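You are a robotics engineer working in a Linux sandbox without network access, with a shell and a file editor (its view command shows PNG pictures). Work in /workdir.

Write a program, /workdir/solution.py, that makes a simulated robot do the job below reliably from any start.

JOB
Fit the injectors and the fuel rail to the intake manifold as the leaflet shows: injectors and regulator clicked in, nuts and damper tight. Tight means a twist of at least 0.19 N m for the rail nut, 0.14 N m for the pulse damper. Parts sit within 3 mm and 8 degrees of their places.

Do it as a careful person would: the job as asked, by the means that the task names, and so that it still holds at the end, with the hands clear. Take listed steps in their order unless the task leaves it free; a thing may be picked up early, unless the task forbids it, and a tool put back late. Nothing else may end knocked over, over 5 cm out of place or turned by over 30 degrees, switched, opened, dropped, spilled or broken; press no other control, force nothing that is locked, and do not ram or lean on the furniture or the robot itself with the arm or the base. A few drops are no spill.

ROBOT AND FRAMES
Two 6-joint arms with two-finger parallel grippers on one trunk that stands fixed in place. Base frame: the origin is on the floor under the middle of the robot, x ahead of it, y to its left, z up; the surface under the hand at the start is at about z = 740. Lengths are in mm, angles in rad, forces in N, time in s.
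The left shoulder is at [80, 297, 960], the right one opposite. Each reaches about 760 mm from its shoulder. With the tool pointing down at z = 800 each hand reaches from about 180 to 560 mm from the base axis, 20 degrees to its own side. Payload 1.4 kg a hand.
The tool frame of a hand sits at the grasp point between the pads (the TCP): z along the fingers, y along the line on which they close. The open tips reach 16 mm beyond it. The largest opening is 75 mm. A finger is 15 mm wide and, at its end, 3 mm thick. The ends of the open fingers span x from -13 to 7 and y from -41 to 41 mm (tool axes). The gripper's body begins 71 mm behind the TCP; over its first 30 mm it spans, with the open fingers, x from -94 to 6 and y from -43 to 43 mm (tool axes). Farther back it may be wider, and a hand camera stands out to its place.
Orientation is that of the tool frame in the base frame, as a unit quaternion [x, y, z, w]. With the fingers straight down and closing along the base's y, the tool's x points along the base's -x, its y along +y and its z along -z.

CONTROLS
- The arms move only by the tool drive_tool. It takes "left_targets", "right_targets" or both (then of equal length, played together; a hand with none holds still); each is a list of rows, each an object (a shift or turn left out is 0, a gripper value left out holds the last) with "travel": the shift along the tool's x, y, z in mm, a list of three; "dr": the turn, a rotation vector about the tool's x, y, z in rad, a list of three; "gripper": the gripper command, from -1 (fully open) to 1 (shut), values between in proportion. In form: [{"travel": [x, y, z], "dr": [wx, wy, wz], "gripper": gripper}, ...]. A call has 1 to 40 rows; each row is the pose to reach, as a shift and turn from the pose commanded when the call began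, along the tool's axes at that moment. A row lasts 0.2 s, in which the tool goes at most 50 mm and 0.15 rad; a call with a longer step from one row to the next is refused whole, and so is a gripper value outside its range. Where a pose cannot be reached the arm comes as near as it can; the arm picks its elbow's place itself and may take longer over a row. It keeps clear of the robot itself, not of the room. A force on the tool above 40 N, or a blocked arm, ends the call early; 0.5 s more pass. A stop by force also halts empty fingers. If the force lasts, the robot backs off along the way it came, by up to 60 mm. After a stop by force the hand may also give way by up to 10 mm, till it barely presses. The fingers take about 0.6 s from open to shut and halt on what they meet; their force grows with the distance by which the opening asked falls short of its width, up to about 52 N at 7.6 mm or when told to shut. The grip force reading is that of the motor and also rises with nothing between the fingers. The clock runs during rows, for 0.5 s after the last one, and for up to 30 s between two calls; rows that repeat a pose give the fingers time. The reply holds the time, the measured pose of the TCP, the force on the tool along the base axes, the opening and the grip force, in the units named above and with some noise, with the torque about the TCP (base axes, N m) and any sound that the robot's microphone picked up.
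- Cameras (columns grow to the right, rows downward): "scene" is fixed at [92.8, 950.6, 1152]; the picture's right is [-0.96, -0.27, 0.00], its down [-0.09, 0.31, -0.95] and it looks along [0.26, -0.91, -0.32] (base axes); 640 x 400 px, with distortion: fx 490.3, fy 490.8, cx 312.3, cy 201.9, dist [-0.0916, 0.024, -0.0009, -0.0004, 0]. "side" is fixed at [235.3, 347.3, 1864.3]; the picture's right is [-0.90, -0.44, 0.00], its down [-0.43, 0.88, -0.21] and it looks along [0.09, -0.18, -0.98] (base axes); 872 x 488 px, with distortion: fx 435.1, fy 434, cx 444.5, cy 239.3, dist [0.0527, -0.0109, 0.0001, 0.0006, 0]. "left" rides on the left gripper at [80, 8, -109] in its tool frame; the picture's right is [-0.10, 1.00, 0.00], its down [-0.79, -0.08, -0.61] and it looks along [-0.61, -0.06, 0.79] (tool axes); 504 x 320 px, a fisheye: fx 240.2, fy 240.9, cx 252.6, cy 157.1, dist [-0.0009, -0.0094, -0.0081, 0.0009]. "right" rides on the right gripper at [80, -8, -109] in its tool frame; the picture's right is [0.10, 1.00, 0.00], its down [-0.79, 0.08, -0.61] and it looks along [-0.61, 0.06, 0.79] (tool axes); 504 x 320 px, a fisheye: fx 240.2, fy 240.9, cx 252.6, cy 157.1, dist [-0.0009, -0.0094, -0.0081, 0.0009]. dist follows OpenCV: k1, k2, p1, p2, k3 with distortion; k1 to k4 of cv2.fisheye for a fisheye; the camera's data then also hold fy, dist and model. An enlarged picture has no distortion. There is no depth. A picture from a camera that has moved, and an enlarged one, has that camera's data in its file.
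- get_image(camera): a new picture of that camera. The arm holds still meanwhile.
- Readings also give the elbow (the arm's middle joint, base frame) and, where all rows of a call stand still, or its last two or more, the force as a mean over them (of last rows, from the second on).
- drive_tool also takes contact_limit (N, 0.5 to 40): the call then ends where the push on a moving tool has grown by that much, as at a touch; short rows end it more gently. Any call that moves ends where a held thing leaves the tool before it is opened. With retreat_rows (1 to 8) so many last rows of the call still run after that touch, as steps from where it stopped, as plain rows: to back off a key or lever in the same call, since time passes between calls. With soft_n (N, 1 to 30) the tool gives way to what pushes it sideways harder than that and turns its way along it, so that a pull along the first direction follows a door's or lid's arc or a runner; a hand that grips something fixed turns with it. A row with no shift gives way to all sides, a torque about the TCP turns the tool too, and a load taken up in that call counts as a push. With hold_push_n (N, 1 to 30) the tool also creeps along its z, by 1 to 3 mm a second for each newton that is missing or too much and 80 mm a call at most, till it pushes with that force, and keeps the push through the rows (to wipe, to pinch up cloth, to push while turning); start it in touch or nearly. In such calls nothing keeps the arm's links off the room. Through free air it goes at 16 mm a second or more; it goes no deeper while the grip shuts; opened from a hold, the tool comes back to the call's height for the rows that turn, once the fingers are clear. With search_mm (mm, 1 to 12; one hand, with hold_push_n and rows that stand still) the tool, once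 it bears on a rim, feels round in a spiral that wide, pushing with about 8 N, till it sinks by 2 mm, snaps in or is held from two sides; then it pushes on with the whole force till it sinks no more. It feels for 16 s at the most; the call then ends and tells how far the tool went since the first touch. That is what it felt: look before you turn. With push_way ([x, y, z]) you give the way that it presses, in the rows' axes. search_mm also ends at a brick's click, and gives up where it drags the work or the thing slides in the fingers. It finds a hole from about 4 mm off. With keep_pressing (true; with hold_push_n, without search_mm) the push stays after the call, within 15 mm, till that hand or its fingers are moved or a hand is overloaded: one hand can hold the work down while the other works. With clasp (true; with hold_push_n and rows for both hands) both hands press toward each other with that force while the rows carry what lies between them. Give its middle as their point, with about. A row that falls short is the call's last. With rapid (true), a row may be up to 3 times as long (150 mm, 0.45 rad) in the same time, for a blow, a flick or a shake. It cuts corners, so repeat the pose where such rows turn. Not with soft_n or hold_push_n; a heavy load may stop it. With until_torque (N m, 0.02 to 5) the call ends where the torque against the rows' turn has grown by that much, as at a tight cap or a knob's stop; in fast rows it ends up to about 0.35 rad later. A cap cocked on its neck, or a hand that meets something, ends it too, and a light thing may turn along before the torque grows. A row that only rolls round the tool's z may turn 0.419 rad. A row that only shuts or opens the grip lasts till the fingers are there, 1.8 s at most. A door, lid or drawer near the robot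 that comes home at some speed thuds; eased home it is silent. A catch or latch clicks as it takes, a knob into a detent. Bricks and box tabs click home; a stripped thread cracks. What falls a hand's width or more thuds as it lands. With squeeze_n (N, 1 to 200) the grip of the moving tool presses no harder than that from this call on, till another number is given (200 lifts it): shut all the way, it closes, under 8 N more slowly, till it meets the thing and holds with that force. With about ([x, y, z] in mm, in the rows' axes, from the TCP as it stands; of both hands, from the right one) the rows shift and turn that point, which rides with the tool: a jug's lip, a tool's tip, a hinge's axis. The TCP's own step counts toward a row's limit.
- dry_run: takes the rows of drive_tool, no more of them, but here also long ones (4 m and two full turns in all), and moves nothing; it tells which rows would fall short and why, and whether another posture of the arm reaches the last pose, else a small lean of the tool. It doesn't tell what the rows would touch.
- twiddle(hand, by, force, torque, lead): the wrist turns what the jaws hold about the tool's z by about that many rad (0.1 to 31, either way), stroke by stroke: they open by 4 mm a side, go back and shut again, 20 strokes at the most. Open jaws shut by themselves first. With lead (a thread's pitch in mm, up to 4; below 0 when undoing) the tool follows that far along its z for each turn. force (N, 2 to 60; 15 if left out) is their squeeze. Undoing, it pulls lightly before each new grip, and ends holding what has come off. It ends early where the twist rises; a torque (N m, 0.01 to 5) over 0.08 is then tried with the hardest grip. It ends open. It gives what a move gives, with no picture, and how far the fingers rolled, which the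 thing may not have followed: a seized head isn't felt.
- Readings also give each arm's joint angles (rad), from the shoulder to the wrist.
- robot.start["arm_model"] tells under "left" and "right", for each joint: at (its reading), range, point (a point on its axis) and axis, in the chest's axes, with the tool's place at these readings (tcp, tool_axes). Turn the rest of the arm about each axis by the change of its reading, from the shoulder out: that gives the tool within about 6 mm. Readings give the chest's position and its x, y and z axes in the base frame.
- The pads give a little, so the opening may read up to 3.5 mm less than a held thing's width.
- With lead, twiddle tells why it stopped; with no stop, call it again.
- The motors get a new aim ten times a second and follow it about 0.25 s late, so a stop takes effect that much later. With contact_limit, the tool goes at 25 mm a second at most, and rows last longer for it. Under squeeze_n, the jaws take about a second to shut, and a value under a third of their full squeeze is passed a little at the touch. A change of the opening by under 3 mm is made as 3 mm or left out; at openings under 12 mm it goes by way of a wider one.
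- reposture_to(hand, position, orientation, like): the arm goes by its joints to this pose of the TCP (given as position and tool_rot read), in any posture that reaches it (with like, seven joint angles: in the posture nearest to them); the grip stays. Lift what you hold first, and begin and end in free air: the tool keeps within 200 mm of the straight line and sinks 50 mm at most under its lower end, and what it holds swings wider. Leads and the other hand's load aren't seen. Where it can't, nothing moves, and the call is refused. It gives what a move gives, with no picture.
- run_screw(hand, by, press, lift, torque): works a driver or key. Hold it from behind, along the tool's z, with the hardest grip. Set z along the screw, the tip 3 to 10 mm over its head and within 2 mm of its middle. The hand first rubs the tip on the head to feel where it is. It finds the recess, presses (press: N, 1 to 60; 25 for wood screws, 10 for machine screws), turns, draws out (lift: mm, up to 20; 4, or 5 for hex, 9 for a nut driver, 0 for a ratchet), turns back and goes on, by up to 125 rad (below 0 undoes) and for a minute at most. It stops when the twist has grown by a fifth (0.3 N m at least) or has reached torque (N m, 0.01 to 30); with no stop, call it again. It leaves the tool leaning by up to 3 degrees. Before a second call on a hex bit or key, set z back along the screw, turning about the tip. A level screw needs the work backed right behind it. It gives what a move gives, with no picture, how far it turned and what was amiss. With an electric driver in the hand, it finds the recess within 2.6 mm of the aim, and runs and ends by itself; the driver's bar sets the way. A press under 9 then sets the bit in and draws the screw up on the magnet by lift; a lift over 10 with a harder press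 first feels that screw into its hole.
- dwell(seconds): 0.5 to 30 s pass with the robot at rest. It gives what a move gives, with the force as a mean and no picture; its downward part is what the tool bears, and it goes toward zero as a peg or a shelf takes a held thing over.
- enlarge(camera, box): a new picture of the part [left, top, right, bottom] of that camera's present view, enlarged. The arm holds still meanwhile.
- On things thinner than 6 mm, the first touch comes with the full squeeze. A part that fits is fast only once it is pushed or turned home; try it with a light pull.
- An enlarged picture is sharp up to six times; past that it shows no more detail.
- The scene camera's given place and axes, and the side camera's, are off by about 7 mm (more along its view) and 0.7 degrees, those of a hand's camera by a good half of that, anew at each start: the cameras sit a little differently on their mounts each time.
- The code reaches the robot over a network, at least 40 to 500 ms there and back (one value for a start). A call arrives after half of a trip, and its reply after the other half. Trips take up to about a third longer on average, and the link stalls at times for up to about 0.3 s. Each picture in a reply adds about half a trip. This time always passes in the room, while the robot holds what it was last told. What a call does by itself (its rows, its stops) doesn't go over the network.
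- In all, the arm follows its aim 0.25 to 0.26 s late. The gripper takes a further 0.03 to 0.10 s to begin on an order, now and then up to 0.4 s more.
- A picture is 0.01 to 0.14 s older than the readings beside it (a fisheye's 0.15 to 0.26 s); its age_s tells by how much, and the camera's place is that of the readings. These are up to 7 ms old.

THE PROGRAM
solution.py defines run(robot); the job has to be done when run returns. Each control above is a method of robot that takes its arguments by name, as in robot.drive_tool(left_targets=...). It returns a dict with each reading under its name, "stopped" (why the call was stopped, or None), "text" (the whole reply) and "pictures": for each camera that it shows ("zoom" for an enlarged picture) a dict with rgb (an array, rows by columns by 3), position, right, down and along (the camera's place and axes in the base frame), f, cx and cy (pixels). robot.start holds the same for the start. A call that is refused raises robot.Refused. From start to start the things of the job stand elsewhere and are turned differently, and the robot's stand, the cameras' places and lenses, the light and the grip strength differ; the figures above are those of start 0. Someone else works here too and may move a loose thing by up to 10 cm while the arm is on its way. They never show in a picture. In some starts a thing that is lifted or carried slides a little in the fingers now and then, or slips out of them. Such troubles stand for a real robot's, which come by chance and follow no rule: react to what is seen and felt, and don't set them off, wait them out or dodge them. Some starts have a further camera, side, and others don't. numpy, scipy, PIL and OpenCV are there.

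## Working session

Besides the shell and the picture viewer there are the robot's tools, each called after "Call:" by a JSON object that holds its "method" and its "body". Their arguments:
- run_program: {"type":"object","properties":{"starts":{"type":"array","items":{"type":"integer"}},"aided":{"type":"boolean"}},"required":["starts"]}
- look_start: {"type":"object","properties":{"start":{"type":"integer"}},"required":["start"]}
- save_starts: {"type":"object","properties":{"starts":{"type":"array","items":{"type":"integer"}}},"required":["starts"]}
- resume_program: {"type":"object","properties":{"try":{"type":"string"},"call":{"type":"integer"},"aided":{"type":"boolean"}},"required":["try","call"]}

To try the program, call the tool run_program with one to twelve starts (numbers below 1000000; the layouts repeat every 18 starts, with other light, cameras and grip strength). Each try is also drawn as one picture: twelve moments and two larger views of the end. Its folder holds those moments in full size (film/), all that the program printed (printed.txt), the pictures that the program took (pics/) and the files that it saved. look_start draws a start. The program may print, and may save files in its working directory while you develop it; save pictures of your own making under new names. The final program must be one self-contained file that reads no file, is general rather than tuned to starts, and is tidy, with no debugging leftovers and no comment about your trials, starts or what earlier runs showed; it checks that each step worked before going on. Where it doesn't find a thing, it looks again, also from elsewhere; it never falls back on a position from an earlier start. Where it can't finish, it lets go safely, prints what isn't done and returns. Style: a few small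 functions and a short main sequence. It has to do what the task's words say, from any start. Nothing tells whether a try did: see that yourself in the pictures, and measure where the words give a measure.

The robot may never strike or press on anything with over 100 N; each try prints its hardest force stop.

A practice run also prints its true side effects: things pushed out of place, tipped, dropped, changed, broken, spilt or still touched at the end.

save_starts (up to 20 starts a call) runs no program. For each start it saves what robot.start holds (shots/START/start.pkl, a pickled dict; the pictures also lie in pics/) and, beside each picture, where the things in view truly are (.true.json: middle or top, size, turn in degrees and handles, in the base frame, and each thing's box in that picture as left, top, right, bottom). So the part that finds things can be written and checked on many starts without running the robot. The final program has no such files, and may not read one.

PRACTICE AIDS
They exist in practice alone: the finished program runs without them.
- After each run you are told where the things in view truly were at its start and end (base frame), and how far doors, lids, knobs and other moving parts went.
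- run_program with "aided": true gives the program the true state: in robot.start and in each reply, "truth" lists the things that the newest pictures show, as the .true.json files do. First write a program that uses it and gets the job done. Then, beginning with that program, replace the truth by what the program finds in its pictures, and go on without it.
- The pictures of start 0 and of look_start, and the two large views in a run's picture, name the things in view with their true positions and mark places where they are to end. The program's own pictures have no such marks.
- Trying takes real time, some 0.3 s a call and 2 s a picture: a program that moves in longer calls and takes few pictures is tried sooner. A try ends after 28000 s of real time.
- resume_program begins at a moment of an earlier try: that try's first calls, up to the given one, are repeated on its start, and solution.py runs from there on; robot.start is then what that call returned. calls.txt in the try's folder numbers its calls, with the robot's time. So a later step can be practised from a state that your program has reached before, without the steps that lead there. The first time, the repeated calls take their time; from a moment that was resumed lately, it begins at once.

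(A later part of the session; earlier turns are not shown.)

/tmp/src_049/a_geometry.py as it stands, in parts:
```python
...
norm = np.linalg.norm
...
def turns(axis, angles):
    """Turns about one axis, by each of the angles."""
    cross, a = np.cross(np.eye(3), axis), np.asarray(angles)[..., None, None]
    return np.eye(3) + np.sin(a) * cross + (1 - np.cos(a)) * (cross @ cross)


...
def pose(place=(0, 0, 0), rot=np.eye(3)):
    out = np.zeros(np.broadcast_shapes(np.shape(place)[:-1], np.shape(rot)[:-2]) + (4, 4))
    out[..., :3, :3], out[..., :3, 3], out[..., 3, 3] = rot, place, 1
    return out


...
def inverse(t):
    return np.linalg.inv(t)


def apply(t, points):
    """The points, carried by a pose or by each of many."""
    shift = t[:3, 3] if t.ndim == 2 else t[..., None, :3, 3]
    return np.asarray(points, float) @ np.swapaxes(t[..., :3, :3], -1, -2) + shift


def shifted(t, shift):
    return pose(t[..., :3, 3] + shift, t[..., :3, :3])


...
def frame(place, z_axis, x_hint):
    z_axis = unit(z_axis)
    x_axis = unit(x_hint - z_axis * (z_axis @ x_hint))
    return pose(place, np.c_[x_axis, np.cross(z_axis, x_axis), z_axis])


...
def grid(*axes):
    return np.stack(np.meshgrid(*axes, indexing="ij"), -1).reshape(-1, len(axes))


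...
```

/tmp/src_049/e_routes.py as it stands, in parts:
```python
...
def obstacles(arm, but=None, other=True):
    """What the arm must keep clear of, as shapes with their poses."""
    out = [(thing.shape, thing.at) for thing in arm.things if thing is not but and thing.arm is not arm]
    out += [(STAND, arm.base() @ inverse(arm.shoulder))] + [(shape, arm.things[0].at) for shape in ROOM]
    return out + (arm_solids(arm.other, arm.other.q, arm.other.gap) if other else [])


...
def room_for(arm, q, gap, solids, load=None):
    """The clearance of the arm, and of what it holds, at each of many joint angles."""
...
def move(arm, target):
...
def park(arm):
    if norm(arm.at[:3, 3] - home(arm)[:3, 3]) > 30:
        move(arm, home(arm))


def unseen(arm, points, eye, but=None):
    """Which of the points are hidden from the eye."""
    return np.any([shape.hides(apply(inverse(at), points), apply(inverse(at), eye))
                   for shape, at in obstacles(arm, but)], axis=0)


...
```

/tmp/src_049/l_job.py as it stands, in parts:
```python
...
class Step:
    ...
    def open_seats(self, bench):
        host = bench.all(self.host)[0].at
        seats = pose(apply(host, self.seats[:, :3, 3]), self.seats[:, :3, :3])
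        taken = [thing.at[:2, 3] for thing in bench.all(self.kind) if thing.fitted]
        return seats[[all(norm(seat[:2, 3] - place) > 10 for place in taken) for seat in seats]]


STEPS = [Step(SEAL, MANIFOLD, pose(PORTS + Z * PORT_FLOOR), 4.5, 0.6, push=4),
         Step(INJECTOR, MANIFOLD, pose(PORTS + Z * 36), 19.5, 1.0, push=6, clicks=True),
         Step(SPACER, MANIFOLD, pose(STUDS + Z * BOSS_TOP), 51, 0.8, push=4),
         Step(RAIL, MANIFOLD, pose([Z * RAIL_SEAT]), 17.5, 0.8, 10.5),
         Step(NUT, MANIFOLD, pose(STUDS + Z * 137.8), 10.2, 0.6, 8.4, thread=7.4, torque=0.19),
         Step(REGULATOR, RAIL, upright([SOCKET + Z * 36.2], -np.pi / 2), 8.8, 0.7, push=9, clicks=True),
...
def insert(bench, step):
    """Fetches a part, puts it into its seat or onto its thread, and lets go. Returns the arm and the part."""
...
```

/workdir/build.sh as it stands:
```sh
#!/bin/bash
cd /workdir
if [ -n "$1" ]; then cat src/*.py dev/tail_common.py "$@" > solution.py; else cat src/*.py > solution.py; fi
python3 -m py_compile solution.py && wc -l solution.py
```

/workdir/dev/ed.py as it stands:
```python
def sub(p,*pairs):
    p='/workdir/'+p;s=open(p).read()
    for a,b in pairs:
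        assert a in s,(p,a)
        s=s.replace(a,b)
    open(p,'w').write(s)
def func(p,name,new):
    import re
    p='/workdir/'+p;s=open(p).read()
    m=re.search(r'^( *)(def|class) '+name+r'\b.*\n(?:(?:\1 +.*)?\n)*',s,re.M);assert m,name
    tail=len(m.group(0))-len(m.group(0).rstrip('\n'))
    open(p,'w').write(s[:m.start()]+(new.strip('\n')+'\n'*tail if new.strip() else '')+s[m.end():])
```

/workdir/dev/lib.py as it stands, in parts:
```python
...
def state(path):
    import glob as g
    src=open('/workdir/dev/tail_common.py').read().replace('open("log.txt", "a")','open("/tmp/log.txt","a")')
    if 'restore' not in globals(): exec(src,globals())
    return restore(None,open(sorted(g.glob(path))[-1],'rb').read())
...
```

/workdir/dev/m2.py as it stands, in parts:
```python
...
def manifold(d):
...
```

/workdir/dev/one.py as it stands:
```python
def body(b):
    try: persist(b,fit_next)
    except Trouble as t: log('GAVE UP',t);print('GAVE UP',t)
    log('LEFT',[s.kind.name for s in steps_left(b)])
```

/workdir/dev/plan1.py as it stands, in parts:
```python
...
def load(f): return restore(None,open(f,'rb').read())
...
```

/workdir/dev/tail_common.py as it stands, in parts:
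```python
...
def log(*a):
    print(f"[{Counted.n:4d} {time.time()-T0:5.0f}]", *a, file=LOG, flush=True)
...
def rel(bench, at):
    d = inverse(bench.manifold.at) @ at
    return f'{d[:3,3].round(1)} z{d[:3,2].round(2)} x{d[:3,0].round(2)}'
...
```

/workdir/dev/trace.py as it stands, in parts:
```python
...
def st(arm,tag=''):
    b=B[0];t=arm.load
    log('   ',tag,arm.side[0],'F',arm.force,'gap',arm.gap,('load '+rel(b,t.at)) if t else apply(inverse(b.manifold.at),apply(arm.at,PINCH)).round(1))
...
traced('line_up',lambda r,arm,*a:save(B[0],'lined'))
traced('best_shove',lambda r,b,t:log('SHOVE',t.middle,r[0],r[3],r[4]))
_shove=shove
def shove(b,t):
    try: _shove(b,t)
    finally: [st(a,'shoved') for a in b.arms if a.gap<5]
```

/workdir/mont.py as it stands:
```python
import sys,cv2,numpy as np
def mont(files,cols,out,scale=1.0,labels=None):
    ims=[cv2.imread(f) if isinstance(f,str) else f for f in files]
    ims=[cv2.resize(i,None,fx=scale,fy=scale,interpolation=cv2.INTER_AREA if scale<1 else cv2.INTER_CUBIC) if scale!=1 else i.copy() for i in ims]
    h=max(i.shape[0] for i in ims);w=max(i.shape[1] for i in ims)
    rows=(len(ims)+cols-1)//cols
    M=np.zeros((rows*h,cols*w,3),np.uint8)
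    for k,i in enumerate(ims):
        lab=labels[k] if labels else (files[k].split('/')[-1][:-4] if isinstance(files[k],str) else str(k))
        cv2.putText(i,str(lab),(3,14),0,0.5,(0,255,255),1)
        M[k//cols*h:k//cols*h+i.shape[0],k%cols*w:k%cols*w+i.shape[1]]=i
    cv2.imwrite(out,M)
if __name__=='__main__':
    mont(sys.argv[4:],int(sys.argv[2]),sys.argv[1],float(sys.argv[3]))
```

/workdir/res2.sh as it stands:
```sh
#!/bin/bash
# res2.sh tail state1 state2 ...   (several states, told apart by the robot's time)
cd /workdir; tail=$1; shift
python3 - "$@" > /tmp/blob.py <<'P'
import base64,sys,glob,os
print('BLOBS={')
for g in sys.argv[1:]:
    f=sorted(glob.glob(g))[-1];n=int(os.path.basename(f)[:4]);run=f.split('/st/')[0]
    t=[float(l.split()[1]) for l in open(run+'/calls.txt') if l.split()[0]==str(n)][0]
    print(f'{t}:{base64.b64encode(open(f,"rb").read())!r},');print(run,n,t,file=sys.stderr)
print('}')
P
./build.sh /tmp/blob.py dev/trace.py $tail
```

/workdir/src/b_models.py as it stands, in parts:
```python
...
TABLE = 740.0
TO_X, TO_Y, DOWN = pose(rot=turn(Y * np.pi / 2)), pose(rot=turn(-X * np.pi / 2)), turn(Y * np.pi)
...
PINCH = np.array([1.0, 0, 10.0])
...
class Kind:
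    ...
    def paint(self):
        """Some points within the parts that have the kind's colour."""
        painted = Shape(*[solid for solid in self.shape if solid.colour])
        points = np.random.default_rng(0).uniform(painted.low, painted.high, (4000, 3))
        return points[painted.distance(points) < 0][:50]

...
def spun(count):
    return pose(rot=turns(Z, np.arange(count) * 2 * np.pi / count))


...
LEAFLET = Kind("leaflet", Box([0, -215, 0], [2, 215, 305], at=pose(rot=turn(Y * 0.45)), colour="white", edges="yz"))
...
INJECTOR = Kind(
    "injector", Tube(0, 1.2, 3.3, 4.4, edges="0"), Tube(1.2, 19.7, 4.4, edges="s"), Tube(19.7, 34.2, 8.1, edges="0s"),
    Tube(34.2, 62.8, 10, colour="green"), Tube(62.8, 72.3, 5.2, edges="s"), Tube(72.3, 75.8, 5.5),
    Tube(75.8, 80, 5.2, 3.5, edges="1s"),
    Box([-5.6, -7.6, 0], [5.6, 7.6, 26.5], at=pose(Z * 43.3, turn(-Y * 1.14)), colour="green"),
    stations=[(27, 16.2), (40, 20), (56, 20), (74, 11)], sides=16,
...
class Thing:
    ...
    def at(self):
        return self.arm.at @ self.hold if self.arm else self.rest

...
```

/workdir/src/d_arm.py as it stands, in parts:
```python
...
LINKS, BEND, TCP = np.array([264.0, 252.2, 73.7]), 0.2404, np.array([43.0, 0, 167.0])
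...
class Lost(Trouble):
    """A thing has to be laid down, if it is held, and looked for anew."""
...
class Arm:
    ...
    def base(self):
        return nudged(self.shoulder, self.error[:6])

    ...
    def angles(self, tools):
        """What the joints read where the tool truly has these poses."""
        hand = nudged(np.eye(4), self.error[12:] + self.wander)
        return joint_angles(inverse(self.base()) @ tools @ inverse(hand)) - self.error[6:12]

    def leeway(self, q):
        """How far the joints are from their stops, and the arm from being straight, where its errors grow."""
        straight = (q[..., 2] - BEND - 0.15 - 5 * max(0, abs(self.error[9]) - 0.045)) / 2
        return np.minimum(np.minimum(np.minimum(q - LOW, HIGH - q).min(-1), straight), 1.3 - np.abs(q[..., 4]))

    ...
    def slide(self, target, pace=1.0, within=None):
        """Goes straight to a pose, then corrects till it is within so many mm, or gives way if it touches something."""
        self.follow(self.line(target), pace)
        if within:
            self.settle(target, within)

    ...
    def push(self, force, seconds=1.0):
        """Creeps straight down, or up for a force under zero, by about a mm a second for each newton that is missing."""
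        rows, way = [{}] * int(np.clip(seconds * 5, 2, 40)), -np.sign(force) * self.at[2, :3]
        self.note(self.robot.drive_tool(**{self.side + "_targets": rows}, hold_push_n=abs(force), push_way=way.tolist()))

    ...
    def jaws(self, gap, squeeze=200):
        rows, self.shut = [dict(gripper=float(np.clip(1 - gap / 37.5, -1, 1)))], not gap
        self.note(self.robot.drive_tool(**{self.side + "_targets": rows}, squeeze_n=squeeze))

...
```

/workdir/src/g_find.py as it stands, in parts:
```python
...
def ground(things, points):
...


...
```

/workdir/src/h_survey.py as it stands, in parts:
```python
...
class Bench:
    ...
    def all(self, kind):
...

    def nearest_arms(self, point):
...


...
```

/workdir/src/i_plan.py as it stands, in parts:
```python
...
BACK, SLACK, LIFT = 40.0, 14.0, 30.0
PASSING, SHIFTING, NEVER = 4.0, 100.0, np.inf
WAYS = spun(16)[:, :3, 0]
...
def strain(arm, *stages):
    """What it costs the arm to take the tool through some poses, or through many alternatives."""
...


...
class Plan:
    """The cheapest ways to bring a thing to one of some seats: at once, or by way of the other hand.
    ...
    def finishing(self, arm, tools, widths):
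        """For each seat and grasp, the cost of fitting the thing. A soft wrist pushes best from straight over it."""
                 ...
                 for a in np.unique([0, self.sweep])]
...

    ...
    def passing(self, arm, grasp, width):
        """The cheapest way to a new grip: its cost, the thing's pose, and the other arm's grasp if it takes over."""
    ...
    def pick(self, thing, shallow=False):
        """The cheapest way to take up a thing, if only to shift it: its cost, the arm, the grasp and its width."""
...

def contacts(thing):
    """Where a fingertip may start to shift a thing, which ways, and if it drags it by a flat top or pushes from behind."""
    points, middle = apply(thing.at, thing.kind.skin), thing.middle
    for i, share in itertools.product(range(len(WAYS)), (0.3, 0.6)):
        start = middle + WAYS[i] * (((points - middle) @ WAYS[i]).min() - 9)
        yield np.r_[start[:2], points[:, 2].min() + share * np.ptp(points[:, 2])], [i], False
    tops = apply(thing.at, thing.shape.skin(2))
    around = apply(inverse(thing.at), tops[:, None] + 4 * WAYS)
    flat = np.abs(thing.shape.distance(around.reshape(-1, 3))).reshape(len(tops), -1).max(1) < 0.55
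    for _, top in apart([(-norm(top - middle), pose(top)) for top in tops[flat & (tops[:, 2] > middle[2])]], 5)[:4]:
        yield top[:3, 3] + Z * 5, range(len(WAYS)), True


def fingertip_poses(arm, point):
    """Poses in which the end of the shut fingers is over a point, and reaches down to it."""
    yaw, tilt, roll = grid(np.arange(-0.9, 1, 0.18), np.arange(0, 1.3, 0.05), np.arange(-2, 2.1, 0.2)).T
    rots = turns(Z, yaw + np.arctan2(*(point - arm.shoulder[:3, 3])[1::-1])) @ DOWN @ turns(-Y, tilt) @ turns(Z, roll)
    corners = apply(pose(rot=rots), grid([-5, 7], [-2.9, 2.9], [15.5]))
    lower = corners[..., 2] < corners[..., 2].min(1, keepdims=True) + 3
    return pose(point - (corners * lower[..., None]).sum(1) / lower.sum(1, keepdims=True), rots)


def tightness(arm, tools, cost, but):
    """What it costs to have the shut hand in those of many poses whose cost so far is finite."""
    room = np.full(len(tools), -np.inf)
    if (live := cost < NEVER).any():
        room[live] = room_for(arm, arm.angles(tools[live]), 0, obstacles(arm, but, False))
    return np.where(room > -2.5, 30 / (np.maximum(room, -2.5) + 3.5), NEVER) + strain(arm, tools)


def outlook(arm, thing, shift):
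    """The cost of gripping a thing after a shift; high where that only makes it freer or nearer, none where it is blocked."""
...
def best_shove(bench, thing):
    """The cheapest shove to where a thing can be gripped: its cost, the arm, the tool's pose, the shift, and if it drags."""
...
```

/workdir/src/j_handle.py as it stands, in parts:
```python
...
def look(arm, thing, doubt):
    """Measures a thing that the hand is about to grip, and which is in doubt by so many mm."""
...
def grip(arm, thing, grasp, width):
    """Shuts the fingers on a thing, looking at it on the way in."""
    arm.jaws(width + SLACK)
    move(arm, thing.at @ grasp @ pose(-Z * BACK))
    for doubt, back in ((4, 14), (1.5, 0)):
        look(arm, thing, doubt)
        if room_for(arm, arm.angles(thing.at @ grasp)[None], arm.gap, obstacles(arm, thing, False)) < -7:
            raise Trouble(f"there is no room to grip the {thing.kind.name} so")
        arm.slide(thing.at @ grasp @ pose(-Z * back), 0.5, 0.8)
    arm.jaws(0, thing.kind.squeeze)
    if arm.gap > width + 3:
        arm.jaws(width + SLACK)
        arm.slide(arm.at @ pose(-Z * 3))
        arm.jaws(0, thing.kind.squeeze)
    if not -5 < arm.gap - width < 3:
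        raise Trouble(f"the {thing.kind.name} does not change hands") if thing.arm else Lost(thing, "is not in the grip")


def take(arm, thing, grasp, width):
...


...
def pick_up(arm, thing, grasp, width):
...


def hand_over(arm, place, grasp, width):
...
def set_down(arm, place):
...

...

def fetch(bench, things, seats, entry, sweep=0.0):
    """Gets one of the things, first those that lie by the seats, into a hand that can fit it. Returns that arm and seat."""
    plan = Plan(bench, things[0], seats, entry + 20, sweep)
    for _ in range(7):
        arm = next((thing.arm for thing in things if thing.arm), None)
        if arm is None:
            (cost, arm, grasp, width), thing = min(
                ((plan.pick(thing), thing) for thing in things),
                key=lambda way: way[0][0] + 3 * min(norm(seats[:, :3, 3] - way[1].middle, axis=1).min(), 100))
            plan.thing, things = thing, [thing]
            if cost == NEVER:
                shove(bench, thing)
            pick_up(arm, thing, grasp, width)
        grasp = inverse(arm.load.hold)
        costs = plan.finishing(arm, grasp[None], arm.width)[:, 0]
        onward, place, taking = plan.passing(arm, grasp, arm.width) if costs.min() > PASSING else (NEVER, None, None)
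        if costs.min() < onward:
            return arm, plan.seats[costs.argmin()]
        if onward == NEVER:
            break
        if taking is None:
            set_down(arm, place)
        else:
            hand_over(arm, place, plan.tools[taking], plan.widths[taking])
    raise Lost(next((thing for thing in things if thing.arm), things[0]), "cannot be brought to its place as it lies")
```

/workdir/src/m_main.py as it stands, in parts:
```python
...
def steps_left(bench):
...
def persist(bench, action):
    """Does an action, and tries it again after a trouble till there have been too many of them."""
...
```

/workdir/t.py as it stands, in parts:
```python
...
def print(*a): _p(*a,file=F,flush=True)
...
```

```bash
cd /workdir && cat > /tmp/t1.py <<'E'
import time
exec(open('/workdir/dev/lib.py').read())
b=state('runs/049_start70/st/0604_seal.pkl')
t=[t for t in b.all(INJECTOR) if not t.fitted][-1];arm=b.arms[0]
for place in ([144,150,11.5],[145,147,11.5],[146.5,150,11.5]):
    t.rest=b.manifold.at@frame(place,[.51,-.86,-.01],np.array([-.86,-.51,.08]))
    t0=time.time();r=best_shove(b,t);print('   shove',r[0],r[3],r[4],r[2] is not None and (rel(b,r[2]),r[1].angles(r[2])),time.time()-t0)
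    if r[2] is not None: print('   room',room_for(r[1],r[1].angles(r[2])[None],0,obstacles(r[1],t,False)),arm.leeway(arm.angles(r[2])),arm.error[6:12])
E
OMP_NUM_THREADS=1 python3 /tmp/t1.py; cut -c1-220 runs/054_start70/log.txt
```

```text
   shove 30.233733299929067 [ 0. 84.  0.] True ('[171.  117.2  38.3] z[ 0.45 -0.51 -0.73] x[ 0.37  0.85 -0.37]', array([-0.07,  1.27,  0.79,  0.55,  0.51,  1.64])) 19.2777202129364
   room [-1.55] 0.17904803764029 [ 0.    0.01 -0.01 -0.05  0.01 -0.  ]
   shove 41.608108886730676 [ 0. 84.  0.] True ('[173.5 113.4  37.4] z[ 0.52  0.02 -0.85] x[ 0.07 -1.    0.02]', array([-0.09,  1.36,  0.58,  0.71, -0.07, -1.7 ])) 17.79142689704895
   room [-2.4] 0.07765167150953735 [ 0.    0.01 -0.01 -0.05  0.01 -0.  ]
   shove 104.87625070696575 [  0. 108.   0.] True ('[173.5 117.2  38.3] z[ 0.45 -0.51 -0.73] x[ 0.37  0.85 -0.37]', array([-0.07,  1.29,  0.75,  0.57,  0.51,  1.64])) 17.713317155838013
   room [-2.34] 0.16047819874986238 [ 0.    0.01 -0.01 -0.05  0.01 -0.  ]
[ 896     3] 48 -1.368570583184943 [ 0.48  0.02 -0.88] [-0.1   1.34  0.62  0.74 -0.06 -1.7 ]
[ 900     6]   look left injector 0.64 moved [ 3.5 -1.5 -1.2] [148.8 147.7  10.6] z[ 0.5  -0.86 -0.02] x[-0.86 -0.5   0.07]
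[ 907     8]     over l F [ 3.8 -0.4  1.5] gap 0.0 [176.2 103.8  30.6]
[ 907     8] [[697.0, 215.0, 750.0, 21.0]]
[ 908     9]    room [array([2.]), array([5.1])]
[ 909    10]     push7  l F [-4.2  2.  11.3] gap 0.0 [181.4 105.4  19.8]
[ 911    11]     on l F [-4.4  1.9 11.1] gap 0.0 [180.7 105.5  19.9]
[ 911    11] [[697.0, 215.0, 750.0, 21.0]]
[ 912    12]    room [array([-11.]), array([-3.2])]
[ 915    15]     moved l F [-2.6 -1.7  6.2] gap 0.0 [182.2 123.7  20.8]
[ 915    15] [[700.0, 224.0, 749.0, 22.0]]
[ 916    15]    room [array([-10.8]), array([2.4])]
[ 919    18]     moved2 l F [ 1.5 -2.5  6.5] gap 0.0 [185.9 171.1  20.1]
[ 919    18] [[706.0, 270.0, 749.0, 53.0]]
[ 920    18]    room [array([5.8]), array([13.8])]
```

```bash
cd /workdir && cat > /tmp/e1.py <<'E'
import sys; sys.path.insert(0,'dev')
from ed import *
sub('src/i_plan.py',('np.where(room > -2.5, 30 / (np.maximum(room, -2.5) + 3.5), NEVER)','np.where(room > -4.5, 60 / (np.maximum(room, -4.5) + 5.5), NEVER)'))
sub('src/j_handle.py',('''    arm.jaws(width + SLACK)
    arm.slide(arm.at @ pose(-Z * BACK), 0.6)
''','''    arm.jaws(width + SLACK)
    ways = np.array([arm.at @ pose(-Z * BACK), shifted(arm.at, Z * BACK)])
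    back, up = room_for(arm, arm.angles(ways), arm.gap, obstacles(arm))
    arm.slide(ways[int(back < min(up - 3, -3))], 0.6)
'''))
E
python3 /tmp/e1.py && sed -i 's/for place in (/for place in ([145.6,144.5,11.5],/' /tmp/t1.py && OMP_NUM_THREADS=1 python3 /tmp/t1.py && ./res2.sh dev/one.py 'runs/049_start70/st/0894_trouble.pkl'
```

```text
   shove 104.75887170559723 [  0. 108.   0.] True ('[174.  109.9  37.4] z[ 0.51  0.11 -0.85] x[ 0.24 -0.97  0.02]', array([-0.13,  1.34,  0.62,  0.72, -0.18, -1.89])) 18.18034315109253
   room [-3.23] 0.09748637228324265 [ 0.    0.01 -0.01 -0.05  0.01 -0.  ]
   shove 30.04973941469169 [ 0. 84.  0.] True ('[171.  117.2  38.3] z[ 0.45 -0.51 -0.73] x[ 0.37  0.85 -0.37]', array([-0.07,  1.27,  0.79,  0.55,  0.51,  1.64])) 19.019047021865845
   room [-1.55] 0.17904803764029 [ 0.    0.01 -0.01 -0.05  0.01 -0.  ]
   shove 33.70829562829156 [ 0. 84.  0.] True ('[173.5 113.4  37.4] z[ 0.52  0.02 -0.85] x[ 0.07 -1.    0.02]', array([-0.09,  1.36,  0.58,  0.71, -0.07, -1.7 ])) 18.177037239074707
   room [-2.4] 0.07765167150953735 [ 0.    0.01 -0.01 -0.05  0.01 -0.  ]
   shove 62.28771855916777 [18.37 44.35  0.  ] False ('[149.7  87.6  26.1] z[ 0.39 -0.75 -0.54] x[ 0.29  0.66 -0.69]', array([-0.04,  1.26,  0.95,  0.33,  0.82,  1.37])) 18.778533458709717
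   room [-3.56] 0.26059113735664996 [ 0.    0.01 -0.01 -0.05  0.01 -0.  ]
2525 solution.pyruns/049_start70 894 1270.2
```

Call:
{"method": "resume_program", "body": {"try": "runs/049_start70", "call": 894, "aided": true}}

```text
start 70: the program ran to its end; ended at 1745 s after 200 calls; force stops 0; side effects: none; picture: runs/056_start70/film.png
truly, at the start (base frame, mm): injector seal middle [391.0, 428.0, 772.0], turned -87.0 degrees; injector seal middle [417.0, 397.0, 772.0], turned -87.0 degrees; injector seal middle [395.0, 364.0, 772.0], turned -87.0 degrees; injector seal middle [420.0, 334.0, 772.0], turned -87.0 degrees; rail spacer middle [403.0, -139.0, 783.0], turned -99.0 degrees; rail spacer middle [395.0, -188.0, 783.0], turned -99.0 degrees; fuel rail middle [393.0, 100.0, 777.0], turned -86.0 degrees; fuel injector middle [455.0, 252.0, 749.0], turned 161.0 degrees; fuel injector middle [697.0, 215.0, 750.0], turned 21.0 degrees; fuel injector middle [664.0, 382.0, 749.0], turned -83.0 degrees; fuel injector middle [648.0, 471.0, 749.0], turned 96.0 degrees; rail nut middle [462.0, -147.0, 771.0], turned -99.0 degrees; rail nut middle [455.0, -197.0, 771.0], turned -99.0 degrees; pressure regulator middle [534.0, -334.0, 758.0], turned -85.0 degrees; pulse damper middle [419.0, -235.0, 781.0], turned -99.0 degrees; yellow nut driver middle [533.0, -246.0, 808.0], turned -99.0 degrees
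truly, at the end (base frame, mm): injector seal middle [526.0, 144.0, 789.0], turned -143.0 degrees; injector seal middle [525.0, 56.0, 789.0], turned 80.0 degrees; injector seal middle [525.0, 232.0, 789.0], turned 66.0 degrees; injector seal middle [525.0, -32.0, 789.0], turned -73.0 degrees; rail spacer middle [403.0, -139.0, 783.0], turned -99.0 degrees; rail spacer middle [395.0, -188.0, 783.0], turned -99.0 degrees; fuel rail middle [392.0, 100.0, 777.0], turned -83.0 degrees; fuel injector middle [516.0, -32.0, 816.0], turned -92.0 degrees; fuel injector middle [706.0, 212.0, 749.0], turned 30.0 degrees; fuel injector middle [516.0, 232.0, 816.0], turned -89.0 degrees; fuel injector middle [516.0, 56.0, 816.0], turned -90.0 degrees; rail nut middle [462.0, -147.0, 771.0], turned -99.0 degrees; rail nut middle [455.0, -197.0, 771.0], turned -99.0 degrees; pressure regulator middle [534.0, -334.0, 758.0], turned -85.0 degrees; pulse damper middle [419.0, -235.0, 781.0], turned -99.0 degrees; injector rack middle [479.0, 385.0, 753.0], turned -87.0 degrees
Trouble: the injector has been shifted.
Trouble: the injector is out of reach.
Trouble: the injector is out of reach.
Trouble: the injector is out of reach.
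Trouble: the injector has been shifted.
Trouble: the injector is out of reach.
Trouble: the injector is out of reach.
Trouble: the injector is out of reach.
Trouble: the injector is out of reach.
Trouble: the injector is out of reach.
GAVE UP the injector is out of reach
```

```bash
cd /workdir && cut -c1-170 runs/056_start70/log.txt | grep -v "inspect.* 0\.[012]" | head -70
```

```text
[ 894    25] SHOVE [710.09 211.02 750.35] 102.20506245786972 [  0. 108.   0.] True
[ 900    34]   look left injector 0.66 moved [ 3.1  3.5 -1.1] [148.8 148.1  10.8] z[ 0.51 -0.86 -0.03] x[-0.86 -0.51  0.07]
[ 903    36]     push7  l F [ 1.5 -0.1  8.9] gap 0.0 [189.1 111.4  20.8]
[ 905    37]     shoved l F [ 5.7  0.5 -1.1] gap 0.0 [180.4 218.6  45.5]
[ 905    37] TROUBLE the injector has been shifted  <shove <shove <fetch <insert <fit_part <fit_next <persist
[ 909    39] recovered None
[ 909    39] LOOK_FOR injector [713.17 322.54 749.22]
[ 922    70] SHOVE [718.12 213.14 749.8 ] inf None None
[ 922    70] TROUBLE the injector is out of reach  <shove <shove <fetch <insert <fit_part <fit_next <persist
[ 926    76] recovered None
[ 926    76] LOOK_FOR injector [718.12 213.14 749.8 ]
[ 936   105] SHOVE [718.3  211.93 749.37] inf None None
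[ 936   105] TROUBLE the injector is out of reach  <shove <shove <fetch <insert <fit_part <fit_next <persist
[ 940   110] recovered None
[ 940   110] LOOK_FOR injector [718.3  211.93 749.37]
[ 950   139] SHOVE [717.84 211.22 749.92] inf None None
[ 950   139] TROUBLE the injector is out of reach  <shove <shove <fetch <insert <fit_part <fit_next <persist
[ 954   145] recovered None
[ 954   145] LOOK_FOR injector [717.84 211.22 749.92]
[ 964   174] SHOVE [717.07 215.41 750.25] 45.193666324078634 [ 0. 60.  0.] True
[ 968   180]   look left injector 0.64 moved [ 1.4 -3.2  0.4] [154.7 146.3  11.5] z[ 0.49 -0.87 -0.01] x[-0.87 -0.49  0.07]
[ 970   181]     FORCE l F [ 1.   7.3 11.1] gap 0.0 [188.9 112.9  38.2]
[ 972   182]     push7  l F [0.6 4.4 8.4] gap 0.0 [188.8 113.6  38.3]
[ 974   183]     shoved l F [ 0.1  0.2 -1.1] gap 0.0 [179.9 172.8  52.9]
[ 974   183] TROUBLE the injector has been shifted  <shove <shove <fetch <insert <fit_part <fit_next <persist
[ 978   184] recovered None
[ 978   184] LOOK_FOR injector [718.48 272.17 750.68]
[1038   274] SHOVE [716.95 212.69 749.65] inf None None
[1038   274] TROUBLE the injector is out of reach  <shove <shove <fetch <insert <fit_part <fit_next <persist
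[1042   280] recovered None
[1042   280] LOOK_FOR injector [716.95 212.69 749.65]
[1052   306] SHOVE [718.46 211.94 749.44] inf None None
[1052   306] TROUBLE the injector is out of reach  <shove <shove <fetch <insert <fit_part <fit_next <persist
[1056   312] recovered None
[1056   312] LOOK_FOR injector [718.46 211.94 749.44]
[1066   337] SHOVE [718.77 208.94 749.48] inf None None
[1066   337] TROUBLE the injector is out of reach  <shove <shove <fetch <insert <fit_part <fit_next <persist
[1070   342] recovered None
[1070   342] LOOK_FOR injector [718.77 208.94 749.48]
[1080   369] SHOVE [717.87 211.44 749.42] inf None None
[1080   369] TROUBLE the injector is out of reach  <shove <shove <fetch <insert <fit_part <fit_next <persist
[1084   374] recovered None
[1084   374] LOOK_FOR injector [717.87 211.44 749.42]
[1094   404] SHOVE [718.91 210.55 749.54] inf None None
[1094   404] GAVE UP the injector is out of reach
[1094   404] LEFT ['injector', 'spacer', 'rail', 'nut', 'regulator', 'damper']
```

```bash
cd /workdir && cat > /tmp/t4.py <<'E'
import time
exec(open('/workdir/dev/lib.py').read())
b=state('runs/049_start70/st/0604_seal.pkl')
t=[t for t in b.all(INJECTOR) if not t.fitted][-1];arm=b.arms[0]
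t.rest=b.manifold.at@frame([146,148,11.],[.51,-.86,-.01],np.array([-.86,-.51,.08]))
print(b.manifold.at[:3,3],arm.base()[:3,3],[ (x.kind.name,rel(b,x.at)) for x in b.all(LEAFLET)])
def poses(arm, point):
    yaw, tilt, roll = grid(np.arange(-1.2, 1.3, 0.12), np.arange(0, 1.4, 0.05), np.arange(-2.2, 2.3, 0.2)).T
    rots = turns(Z, yaw + np.arctan2(*(point - arm.shoulder[:3, 3])[1::-1])) @ DOWN @ turns(-Y, tilt) @ turns(Z, roll)
    corners = apply(pose(rot=rots), grid([-5, 7], [-2.9, 2.9], [15.5]))
    lower = corners[..., 2] < corners[..., 2].min(1, keepdims=True) + 3
    return pose(point - (corners * lower[..., None]).sum(1) / lower.sum(1, keepdims=True), rots)
for p in ([190,97,8],[183,104,12],[187,72,6],[172,80,8],[165,100,8],[158,110,8],[152,122,9]):
    hands=poses(arm,apply(b.manifold.at,np.array(p,float)));q=arm.angles(hands);ease=arm.leeway(q)
    for lim in (0.05,-0.03):
        ok=(ease>lim)&(q[:,2]-BEND>0.1)
        if not ok.any(): print(p,lim,'none');continue
        room=room_for(arm,q[ok],0,obstacles(arm,t,False));i=np.argsort(-room)[:1]
        print(p,lim,ok.sum(),(room>0).sum(),room[i],hands[ok][i][:,:3,2],q[ok][i],ease[ok][i])
E
OMP_NUM_THREADS=1 python3 /tmp/t4.py
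```

```text
[537.06  96.76 740.  ] [ 56.89 294.69 963.39] [('leaflet', '[230.8 100.6   0.5] z[0.06 0.   1.  ] x[ 1.   -0.   -0.06]')]
[190, 97, 8] 0.05 3032 0 [-3.11] [[ 0.69 -0.29 -0.66]] [[-0.03  1.3   1.    0.08  0.28 -1.74]] [0.29]
[190, 97, 8] -0.03 3323 0 [-3.11] [[ 0.69 -0.29 -0.66]] [[-0.03  1.3   1.    0.08  0.28 -1.74]] [0.29]
[183, 104, 12] 0.05 3316 0 [-3.06] [[ 0.68  0.44 -0.58]] [[-0.28  1.41  0.6   0.44 -0.66 -0.78]] [0.09]
[183, 104, 12] -0.03 3636 0 [-3.06] [[ 0.52 -0.62 -0.58]] [[-0.03  1.38  0.66  0.4   0.65  0.78]] [0.11]
[187, 72, 6] 0.05 2980 0 [-4.08] [[ 0.89 -0.07 -0.45]] [[-0.31  1.26  1.21 -0.37 -0.21  0.9 ]] [0.39]
[187, 72, 6] -0.03 3272 0 [-4.08] [[ 0.89 -0.07 -0.45]] [[-0.31  1.26  1.21 -0.37 -0.21  0.9 ]] [0.39]
[172, 80, 8] 0.05 3601 0 [-3.11] [[ 0.64 -0.39 -0.66]] [[-0.03  1.29  1.02  0.11  0.38 -1.63]] [0.29]
[172, 80, 8] -0.03 3922 0 [-3.11] [[ 0.64 -0.39 -0.66]] [[-0.03  1.29  1.02  0.11  0.38 -1.63]] [0.29]
[165, 100, 8] 0.05 3988 0 [-3.11] [[ 0.74 -0.12 -0.66]] [[-0.09  1.14  1.37 -0.16  0.06 -1.94]] [0.12]
[165, 100, 8] -0.03 4309 0 [-3.11] [[ 0.75 -0.03 -0.66]] [[-0.12  1.12  1.4  -0.18 -0.06 -2.05]] [0.01]
[158, 110, 8] 0.05 4294 0 [-3.11] [[ 0.72 -0.2  -0.66]] [[-0.04  1.14  1.37 -0.15  0.17 -1.84]] [0.22]
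[158, 110, 8] -0.03 4658 0 [-3.11] [[ 0.72 -0.2  -0.66]] [[-0.04  1.14  1.37 -0.15  0.17 -1.84]] [0.22]
[152, 122, 9] 0.05 4586 0 [-4.1] [[ 0.63  0.69 -0.36]] [[-0.34  1.23  1.27 -0.09 -1.03 -1.9 ]] [0.16]
[152, 122, 9] -0.03 4960 0 [-4.1] [[ 0.63  0.69 -0.36]] [[-0.34  1.23  1.27 -0.09 -1.03 -1.9 ]] [0.16]
```

```bash
cd /workdir && cat > /tmp/e1.py <<'E'
import sys; sys.path.insert(0,'dev')
from ed import *
func('src/i_plan.py','contacts','''def contacts(thing):
    """The ways to shift a thing, each with points behind it from which to push."""
    points = apply(thing.at, thing.kind.skin)
    for way, share in itertools.product(WAYS, (0.3, 0.6)):
        start = thing.middle + way * (((points - thing.middle) @ way).min() - 9)
        yield way, np.r_[start[:2], points[:, 2].min() + share * np.ptp(points[:, 2])]
''')
func('src/i_plan.py','fingertip_poses','''def poking_poses(arm, point):
    """Poses in which the end of the shut fingers, or the foot of what they hold, reaches down to a point."""
    yaw, tilt, roll = grid(np.arange(-0.9, 1, 0.18), np.arange(0, 1.3, 0.1), np.arange(-2, 2.1, 0.2)).T
    rots = turns(Z, yaw + np.arctan2(*(point - arm.shoulder[:3, 3])[1::-1])) @ DOWN @ turns(-Y, tilt) @ turns(Z, roll)
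    corners = apply(pose(rot=rots), [arm.load.hold[:3, 3]] if arm.load else grid([-5, 7], [-2.9, 2.9], [15.5]))
    lower = corners[..., 2] < corners[..., 2].min(1, keepdims=True) + 3
    return pose(point - (corners * lower[..., None]).sum(1) / lower.sum(1, keepdims=True), rots)
''')
func('src/i_plan.py','tightness','''def tightness(arm, tools, cost, but):
    """What it costs to have the shut hand in those of many poses whose cost so far is finite."""
    room, gap = np.full(len(tools), -np.inf), arm.gap * bool(arm.load)
    if (live := cost < NEVER).any():
        room[live] = room_for(arm, arm.angles(tools[live]), gap, obstacles(arm, but, False), arm.load)
    return np.maximum(cost, np.where(room > -1, 30 / (np.maximum(room, -1) + 2), NEVER) + strain(arm, tools))
''')
func('src/i_plan.py','best_shove','''def best_shove(arm, thing):
    """The cheapest shove to where a thing can be gripped: its cost, the tool's pose at the start, and the shift."""
    best, marks = (NEVER, None, None), apply(thing.at, thing.kind.paint[:12])
    for way, start in contacts(thing):
        hands = poking_poses(arm, start)
        cost = tightness(arm, shifted(hands, Z * LIFT), tightness(arm, hands, strain(arm, hands), None), None)
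        order = [i for i in np.argsort(cost)[:60] if cost[i] < best[0]
                 and unseen(arm, marks, (hands[i] @ arm.mount)[:3, 3] + Z * LIFT, thing).mean() < 0.3]
        hands, cost = hands[order], cost[order]
        for length in range(12, 125, 12) if order else ():
            cost = tightness(arm, shifted(hands, way * length), cost, thing)
            if cost.min() >= best[0] or (after := outlook(arm, thing, way * length)) is None:
                break
            total = cost + np.abs(hands[:, :3, 0] @ way) + length / 50 + after
            if length > 20 and total.min() < best[0]:
                best = total.min(), hands[total.argmin()], way * length
    return best
''')
func('src/j_handle.py','shove','''def shove(arm, thing):
    """Shifts a thing that cannot be gripped where it lies, with the shut fingers or with what they hold."""
    cost, tool, shift = best_shove(arm, thing)
    if cost == NEVER or thing.at[2, 2] > 0.9 and ground(arm.things, thing.middle) > TABLE + 10:
        raise Lost(thing, "is out of reach")
    planned = thing.middle
    park(arm.other)
    arm.jaws(0)
    move(arm, shifted(tool, Z * LIFT))
    look(arm, thing, 4)
    arm.slide(shifted(tool, thing.middle - planned), 0.5, 1)
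    arm.slide(shifted(arm.at, shift), 0.15)
    arm.mishaps.append(tool)
    thing.rest = shifted(thing.rest, 0.7 * shift)
    arm.slide(shifted(arm.at, Z * (LIFT + 20)), 0.5)
    raise Lost(thing, "has been shifted")


def take_easiest(bench, plan, things):
    """Picks up one of the things, first those that lie by the seats. One injector serves to rake in another."""
    ways = {thing: plan.pick(thing) for thing in things}
    easy = [thing for thing in things if ways[thing][0] < NEVER]
    for hard in [thing for thing in things if thing not in easy][:1]:
        if not easy:
            shove(bench.nearest_arms(hard.middle)[0], hard)
        if hard.kind is INJECTOR:
            arm, _ = fetch(bench, easy, shifted(spun(8), hard.middle + 30 * Z), 0)
            return shove(arm, hard) if plan.pick(hard)[0] == NEVER else arm
    thing = min(easy, key=lambda one: ways[one][0] + 3 * min(norm(plan.seats[:, :3, 3] - one.middle, axis=1).min(), 100))
    pick_up(ways[thing][1], thing, *ways[thing][2:])
    return thing.arm
''')
func('src/j_handle.py','fetch','''def fetch(bench, things, seats, entry, sweep=0.0):
    """Gets one of the things into a hand that can fit it to one of the seats. Returns that arm and that seat."""
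    plan = Plan(bench, things[0], seats, entry + 20, sweep)
    for _ in range(7):
        arm = next((thing.arm for thing in things if thing.arm), None) or take_easiest(bench, plan, things)
        plan.thing, things, grasp = arm.load, [arm.load], inverse(arm.load.hold)
        costs = plan.finishing(arm, grasp[None], arm.width)[:, 0]
        onward, place, taking = plan.passing(arm, grasp, arm.width) if costs.min() > PASSING else (NEVER, None, None)
        if costs.min() < onward:
            return arm, plan.seats[costs.argmin()]
        if onward == NEVER:
            break
        if taking is None:
            set_down(arm, place)
        else:
            hand_over(arm, place, plan.tools[taking], plan.widths[taking])
    raise Lost(things[0], "cannot be brought to its place as it lies")
''')
sub('dev/trace.py',("lambda r,b,t:log('SHOVE',t.middle,r[0],r[3],r[4])","lambda r,a,t:log('SHOVE',t.middle,r[0],r[2],a.load and 'with load')"),
 ("def shove(b,t):\n    try: _shove(b,t)\n    finally: [st(a,'shoved') for a in b.arms if a.gap<5]","def shove(a,t):\n    try: _shove(a,t)\n    finally: st(a,'shoved')"))
E
python3 /tmp/e1.py && cat > /tmp/t1.py <<'E'
import time
exec(open('/workdir/dev/lib.py').read())
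b=state('runs/049_start70/st/0604_seal.pkl')
loose=[t for t in b.all(INJECTOR) if not t.fitted];t=loose[-1];arm=b.arms[0]
t0=time.time();print('fingers',best_shove(arm,t)[::2],time.time()-t0)
plan=Plan(b,loose[0],shifted(spun(8),t.middle+30*Z),20)
print([plan.pick(x)[:2] for x in loose[:3]],[plan.finish[a].min() for a in b.arms])
for i in np.argsort(plan.finish[arm])[:12:4]:
    take(arm,loose[0],plan.tools[i],plan.widths[i]);arm.gap=plan.widths[i]
    g=plan.tools[i];print('grasp',apply(g,PINCH),g[:3,2],plan.finish[arm][i])
    t0=time.time();r=best_shove(arm,t);print('   shove',r[0],r[2],r[1] is not None and (rel(b,r[1]@arm.load.hold),arm.angles(r[1])),time.time()-t0)
E
OMP_NUM_THREADS=1 python3 /tmp/t1.py
```

```text
fingers (inf, None) 8.550941944122314
[(np.float64(15.656722508781447), <__main__.Arm object at 0x7fec25f78d70>), (np.float64(21.539623971560882), <__main__.Arm object at 0x7fec25f78d70>), (np.float64(15.64924088807722), <__main__.Arm object at 0x7fec25f78d70>)] [np.float64(4.537897730527515), np.float64(inf)]
grasp [ 0.  0. 74.] [-0.72 -0.3  -0.62] 4.537897730527515
   shove 10.621159989214533 [  0. 120.   0.] ('[173.   64.9  12.7] z[-0.24 -0.2   0.95] x[-0.2   0.97  0.15]', array([-0.17,  1.06,  1.06,  0.27,  0.45,  0.8 ])) 22.39857244491577
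grasp [ 0.  0. 74.] [-0.3   0.72 -0.62] 4.537897730527516
   shove 10.570835634965569 [  0. 120.   0.] ('[173.   64.9  12.7] z[-0.24 -0.2   0.95] x[-0.95 -0.15 -0.27]', array([-0.17,  1.06,  1.06,  0.27,  0.45,  0.8 ])) 22.012813806533813
grasp [ 0.  0. 56.] [-0.72  0.3  -0.62] 5.151355165581675
   shove 10.932077190117841 [  0. 120.   0.] ('[173.   64.9  12.7] z[-0.17 -0.26  0.95] x[-0.81  0.58  0.02]', array([-0.18,  1.21,  0.76,  0.51,  0.4 ,  0.83])) 19.620792388916016
```

```bash
cd /workdir && cat > dev/two.py <<'E'
def body(b):
    try:
        for _ in range(2): persist(b,fit_next)
    except Trouble as t: log('GAVE UP',t);print('GAVE UP',t)
    log('LEFT',[s.kind.name for s in steps_left(b)])
    loose=[t for t in b.all(INJECTOR) if not t.fitted];plan=Plan(b,loose[0],STEPS[1].open_seats(b),40)
    log([(rel(b,t.at),plan.pick(t)[0]) for t in loose])
E
./res2.sh dev/two.py 'runs/049_start70/st/0604_seal.pkl'
```

```text
2518 solution.pyruns/049_start70 604 849.9
```

Call:
{"method": "resume_program", "body": {"try": "runs/049_start70", "call": 604, "aided": true}}

```text
start 70: the program ran to its end; ended at 1380 s after 315 calls; force stops 0; side effects: fr injector0 is still touched; picture: runs/057_start70/film.png
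truly, at the start (base frame, mm): injector seal middle [391.0, 428.0, 772.0], turned -87.0 degrees; injector seal middle [417.0, 397.0, 772.0], turned -87.0 degrees; injector seal middle [395.0, 364.0, 772.0], turned -87.0 degrees; injector seal middle [420.0, 334.0, 772.0], turned -87.0 degrees; rail spacer middle [403.0, -139.0, 783.0], turned -99.0 degrees; rail spacer middle [395.0, -188.0, 783.0], turned -99.0 degrees; fuel rail middle [393.0, 100.0, 777.0], turned -86.0 degrees; fuel injector middle [455.0, 252.0, 749.0], turned 161.0 degrees; fuel injector middle [697.0, 215.0, 750.0], turned 21.0 degrees; fuel injector middle [664.0, 382.0, 749.0], turned -83.0 degrees; fuel injector middle [648.0, 471.0, 749.0], turned 96.0 degrees; rail nut middle [462.0, -147.0, 771.0], turned -99.0 degrees; rail nut middle [455.0, -197.0, 771.0], turned -99.0 degrees; pressure regulator middle [534.0, -334.0, 758.0], turned -85.0 degrees; pulse damper middle [419.0, -235.0, 781.0], turned -99.0 degrees; yellow nut driver middle [533.0, -246.0, 808.0], turned -99.0 degrees
truly, at the end (base frame, mm): injector seal middle [526.0, 144.0, 789.0], turned -143.0 degrees; injector seal middle [525.0, 57.0, 789.0], turned 79.0 degrees; injector seal middle [524.0, 232.0, 789.0], turned 67.0 degrees; injector seal middle [525.0, -33.0, 789.0], turned -72.0 degrees; rail spacer middle [403.0, -139.0, 783.0], turned -99.0 degrees; rail spacer middle [395.0, -188.0, 783.0], turned -99.0 degrees; fuel rail middle [393.0, 100.0, 777.0], turned -86.0 degrees; fuel injector middle [407.0, -6.0, 1144.0], turned 115.0 degrees; fuel injector middle [697.0, 215.0, 750.0], turned 21.0 degrees; fuel injector middle [664.0, 382.0, 749.0], turned -83.0 degrees; fuel injector middle [648.0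, 471.0, 749.0], turned 96.0 degrees; rail nut middle [462.0, -147.0, 771.0], turned -99.0 degrees; rail nut middle [455.0, -197.0, 771.0], turned -99.0 degrees; pressure regulator middle [534.0, -334.0, 758.0], turned -85.0 degrees; pulse damper middle [419.0, -235.0, 781.0], turned -99.0 degrees; fittings board middle [470.0, -194.0, 753.0], turned -99.0 degrees
Trouble: the injector is not where it was.
Trouble: no further injector is to be found.
Trouble: the right arm finds no free way.
Trouble: the left arm falls short.
Trouble: the left arm finds no free way.
Trouble: the left arm finds no free way.
Trouble: the left arm finds no free way.
Trouble: the left arm finds no free way.
GAVE UP the left arm finds no free way
```

```bash
cd /workdir && cut -c1-270 runs/057_start70/log.txt | grep -v "inspect.* 0\.[012]\|measure" | head -70
```

```text
[ 605   316] grip left injector h74 t2.10 [-129.9  129.9   10.3] z[ 0.38  0.93 -0.01] x[ 0.92 -0.38  0.07]
[ 609   319]   look left injector 0.61 moved [-3.  -2.9  0.6] [-132.7  127.    10.7] z[ 0.37  0.93 -0.01] x[ 0.93 -0.37  0.04]
[ 614   321]   look left injector 0.63 moved [ 0.2  0.9 -0.2] [-132.4  127.9   10.6] z[ 0.37  0.93 -0.  ] x[ 0.93 -0.37  0.06]
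[ 617   322]     gripped l F [ 1.2  0.2 -0.6] gap 10.0 [-104.7  196.7   10. ]
[ 620   323]   hold left 0.70 [-1.   1.8 -1.7  0.4  0.8 -0.3] gap 10.0
[ 624   327]   hold left 0.65 [ 0.6 -0.  -0.2 -0.  -0.5 -0.1] gap 10.0
[ 624   327] grip right injector h27 t2.70 [-169.7  -68.5  293.2] z[ 0.93  0.16 -0.34] x[ 0.38 -0.47  0.8 ]
[ 628   330]   look right injector 0.68 moved [-3.7  2.1 -1.1] [-173.4  -66.3  292.1] z[ 0.93  0.16 -0.34] x[ 0.38 -0.47  0.8 ]
[ 635   333]   look right injector 0.67 moved [-0.9  0.8 -0.4] [-174.4  -65.2  291.8] z[ 0.93  0.15 -0.34] x[ 0.37 -0.47  0.8 ]
[ 638   334]     gripped r F [0.  0.1 0.3] gap 15.5 [-149.   -60.8  282.4]
[ 643   338]   hold right 0.66 [ 1.3  0.1  0.  -0.9 -1.1  1.2] gap 15.5
[ 646   342]   hold right 0.66 [-0.1  0.2  0.3  0.4  0.1 -0.3] gap 15.5
[ 646   342] grip left injector h74 t0.90 [-179.1 -101.1  295. ] z[0.35 0.92 0.17] x[-0.48  0.02  0.88]
[ 650   345]   look left injector 0.62 moved [ 2.6 -1.9  1. ] [-175.8 -103.3  296.9] z[0.33 0.93 0.15] x[-0.46  0.02  0.89]
[ 654   347]   look left injector 0.61 moved [-0.2  0.3  0.1] [-175.8 -103.1  296.6] z[0.32 0.93 0.16] x[-0.47  0.02  0.88]
[ 660   350]     gripped l F [ 0.6 -0.7  0.6] gap 9.6 [-151.2  -33.6  307.8]
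[ 665   354]   hold left 0.60 [ 2.6 -1.   0.8 -0.9 -1.8 -0.7] gap 9.6
[ 665   375] SHOVE [710.09 211.02 750.35] 10.594150336711822 [  0. 120.   0.] with load
[ 670   388]   look left injector 0.00 moved [0. 0. 0.] [145.6 144.5  11.5] z[ 0.51 -0.86 -0.01] x[-0.86 -0.51  0.08]
[ 670   388]     shoved l F [-3.5  0.6  0. ] gap 10.0 load [172.8  63.5  39.7] z[-0.21 -0.23  0.95] x[-0.81  0.58 -0.04]
[ 670   388] TROUBLE the injector is not where it was  <look <shove <shove <take_easiest <fetch <insert <fit_part <fit_next <persist
[ 673   389] recovered None
[ 673   389] LOOK_FOR injector [710.09 211.02 750.35]
[ 885   619] TROUBLE no further injector is to be found  <look_for <fit_next <persist
[ 889   621] recovered None
[ 892   624]   hold left 0.60 [ 1.3 -0.  -0.5  0.3 -0.6 -4.4] gap 9.6
[ 892   625] grip right injector h27 t2.40 [-183.1  -98.3  293.7] z[0.35 0.92 0.18] x[-0.54  0.04  0.84]
[ 893   627] TROUBLE the right arm finds no free way  <move <grip <hand_over <fetch <insert <fit_part <fit_next <persist
[ 898   629] recovered None
[ 899   632] TROUBLE the left arm falls short  <follow <follow_ <move <hand_over <fetch <insert <fit_part <fit_next <persist
[ 904   634] recovered None
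[ 904   636] TROUBLE the left arm finds no free way  <move <hand_over <fetch <insert <fit_part <fit_next <persist
[ 909   639] recovered None
[ 909   642] TROUBLE the left arm finds no free way  <move <hand_over <fetch <insert <fit_part <fit_next <persist
[ 914   645] recovered None
[ 914   647] TROUBLE the left arm finds no free way  <move <hand_over <fetch <insert <fit_part <fit_next <persist
[ 919   650] recovered None
[ 919   653] GAVE UP the left arm finds no free way
[ 919   653] LEFT ['injector', 'spacer', 'rail', 'nut', 'regulator', 'damper']
[ 919   654] [('[177.9 299.5  11.9] z[-0.99 -0.12 -0.  ] x[-0.12  0.99  0.11]', np.float64(11.866401116259597)), ('[ 86.1 359.1  11.9] z[1.  0.1 0. ] x[ 0.1  -0.99  0.08]', np.float64(10.037504549565524)), ('[ -96.1 -146.1  383.3] z[0.01 0.85 0.53] x[-0.91 -0.21  0.35]'
```

```bash
cd /workdir && grep "inspect" runs/057_start70/log.txt | cut -c1-80 | head -12; ls runs/057_start70/ov | sed -n 12,24p; ls runs/057_start70/st; python3 mont.py /tmp/m.png 4 0.7 runs/057_start70/ov/0670_look.jpg $(ls runs/057_start70/ov/06[78]*insp* | head -3)
```

```text
[ 683   400] inspect injector [710. 211. 752.] 0.22 [142.4  81.2  20. ] z[ 0.88 
[ 686   406] inspect injector [747. 177. 751.] 0.22 [143.4  81.9   9.2] z[0.89 0
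[ 689   410] inspect injector [801. 176. 751.] 0.16 [303.7  91.2  23.8] z[-0.96 
[ 696   416] inspect injector [719.  96. 780.] 0.14 [206.1  30.6  12.6] z[-0.01 
[ 699   420] inspect injector [719. 246. 780.] 0.25 [205.8 107.4  10. ] z[-0.83 
[ 706   427] inspect injector [423. 236. 780.] 0.13 [-71.  112.3   5.3] z[-1.   
[ 709   432] inspect injector [691. 249. 780.] 0.13 [169.   94.    3.4] z[-0.61 
[ 727   446] inspect injector [550. 411. 777.] 0.14 [ 35.9 258.2  28.9] z[0.13 0
[ 730   449] inspect injector [746. 376. 751.] 0.21 [235.9 224.1  10.5] z[-0.22 
[ 733   453] inspect injector [367.  77. 759.] 0.10 [-134.    -2.2   19.6] z[-0.
[ 736   457] inspect injector [378. 380. 769.] 0.17 [-147.6  215.6    4.5] z[0.0
[ 739   461] inspect injector [687. 363. 780.] 0.20 [139.6 331.1   8.6] z[-0.14 
0670_look.jpg
0683_insp_injector_0.22.jpg
0686_insp_injector_0.22.jpg
0689_insp_injector_0.16.jpg
0696_insp_injector_0.14.jpg
0699_insp_injector_0.25.jpg
0706_insp_injector_0.13.jpg
0709_insp_injector_0.13.jpg
0727_insp_injector_0.14.jpg
0730_insp_injector_0.21.jpg
0733_insp_injector_0.10.jpg
0736_insp_injector_0.17.jpg
0739_insp_injector_0.20.jpg
0670_trouble.pkl
0885_trouble.pkl
0893_trouble.pkl
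0899_trouble.pkl
0904_trouble.pkl
0909_trouble.pkl
0914_trouble.pkl
0919_end.pkl
```

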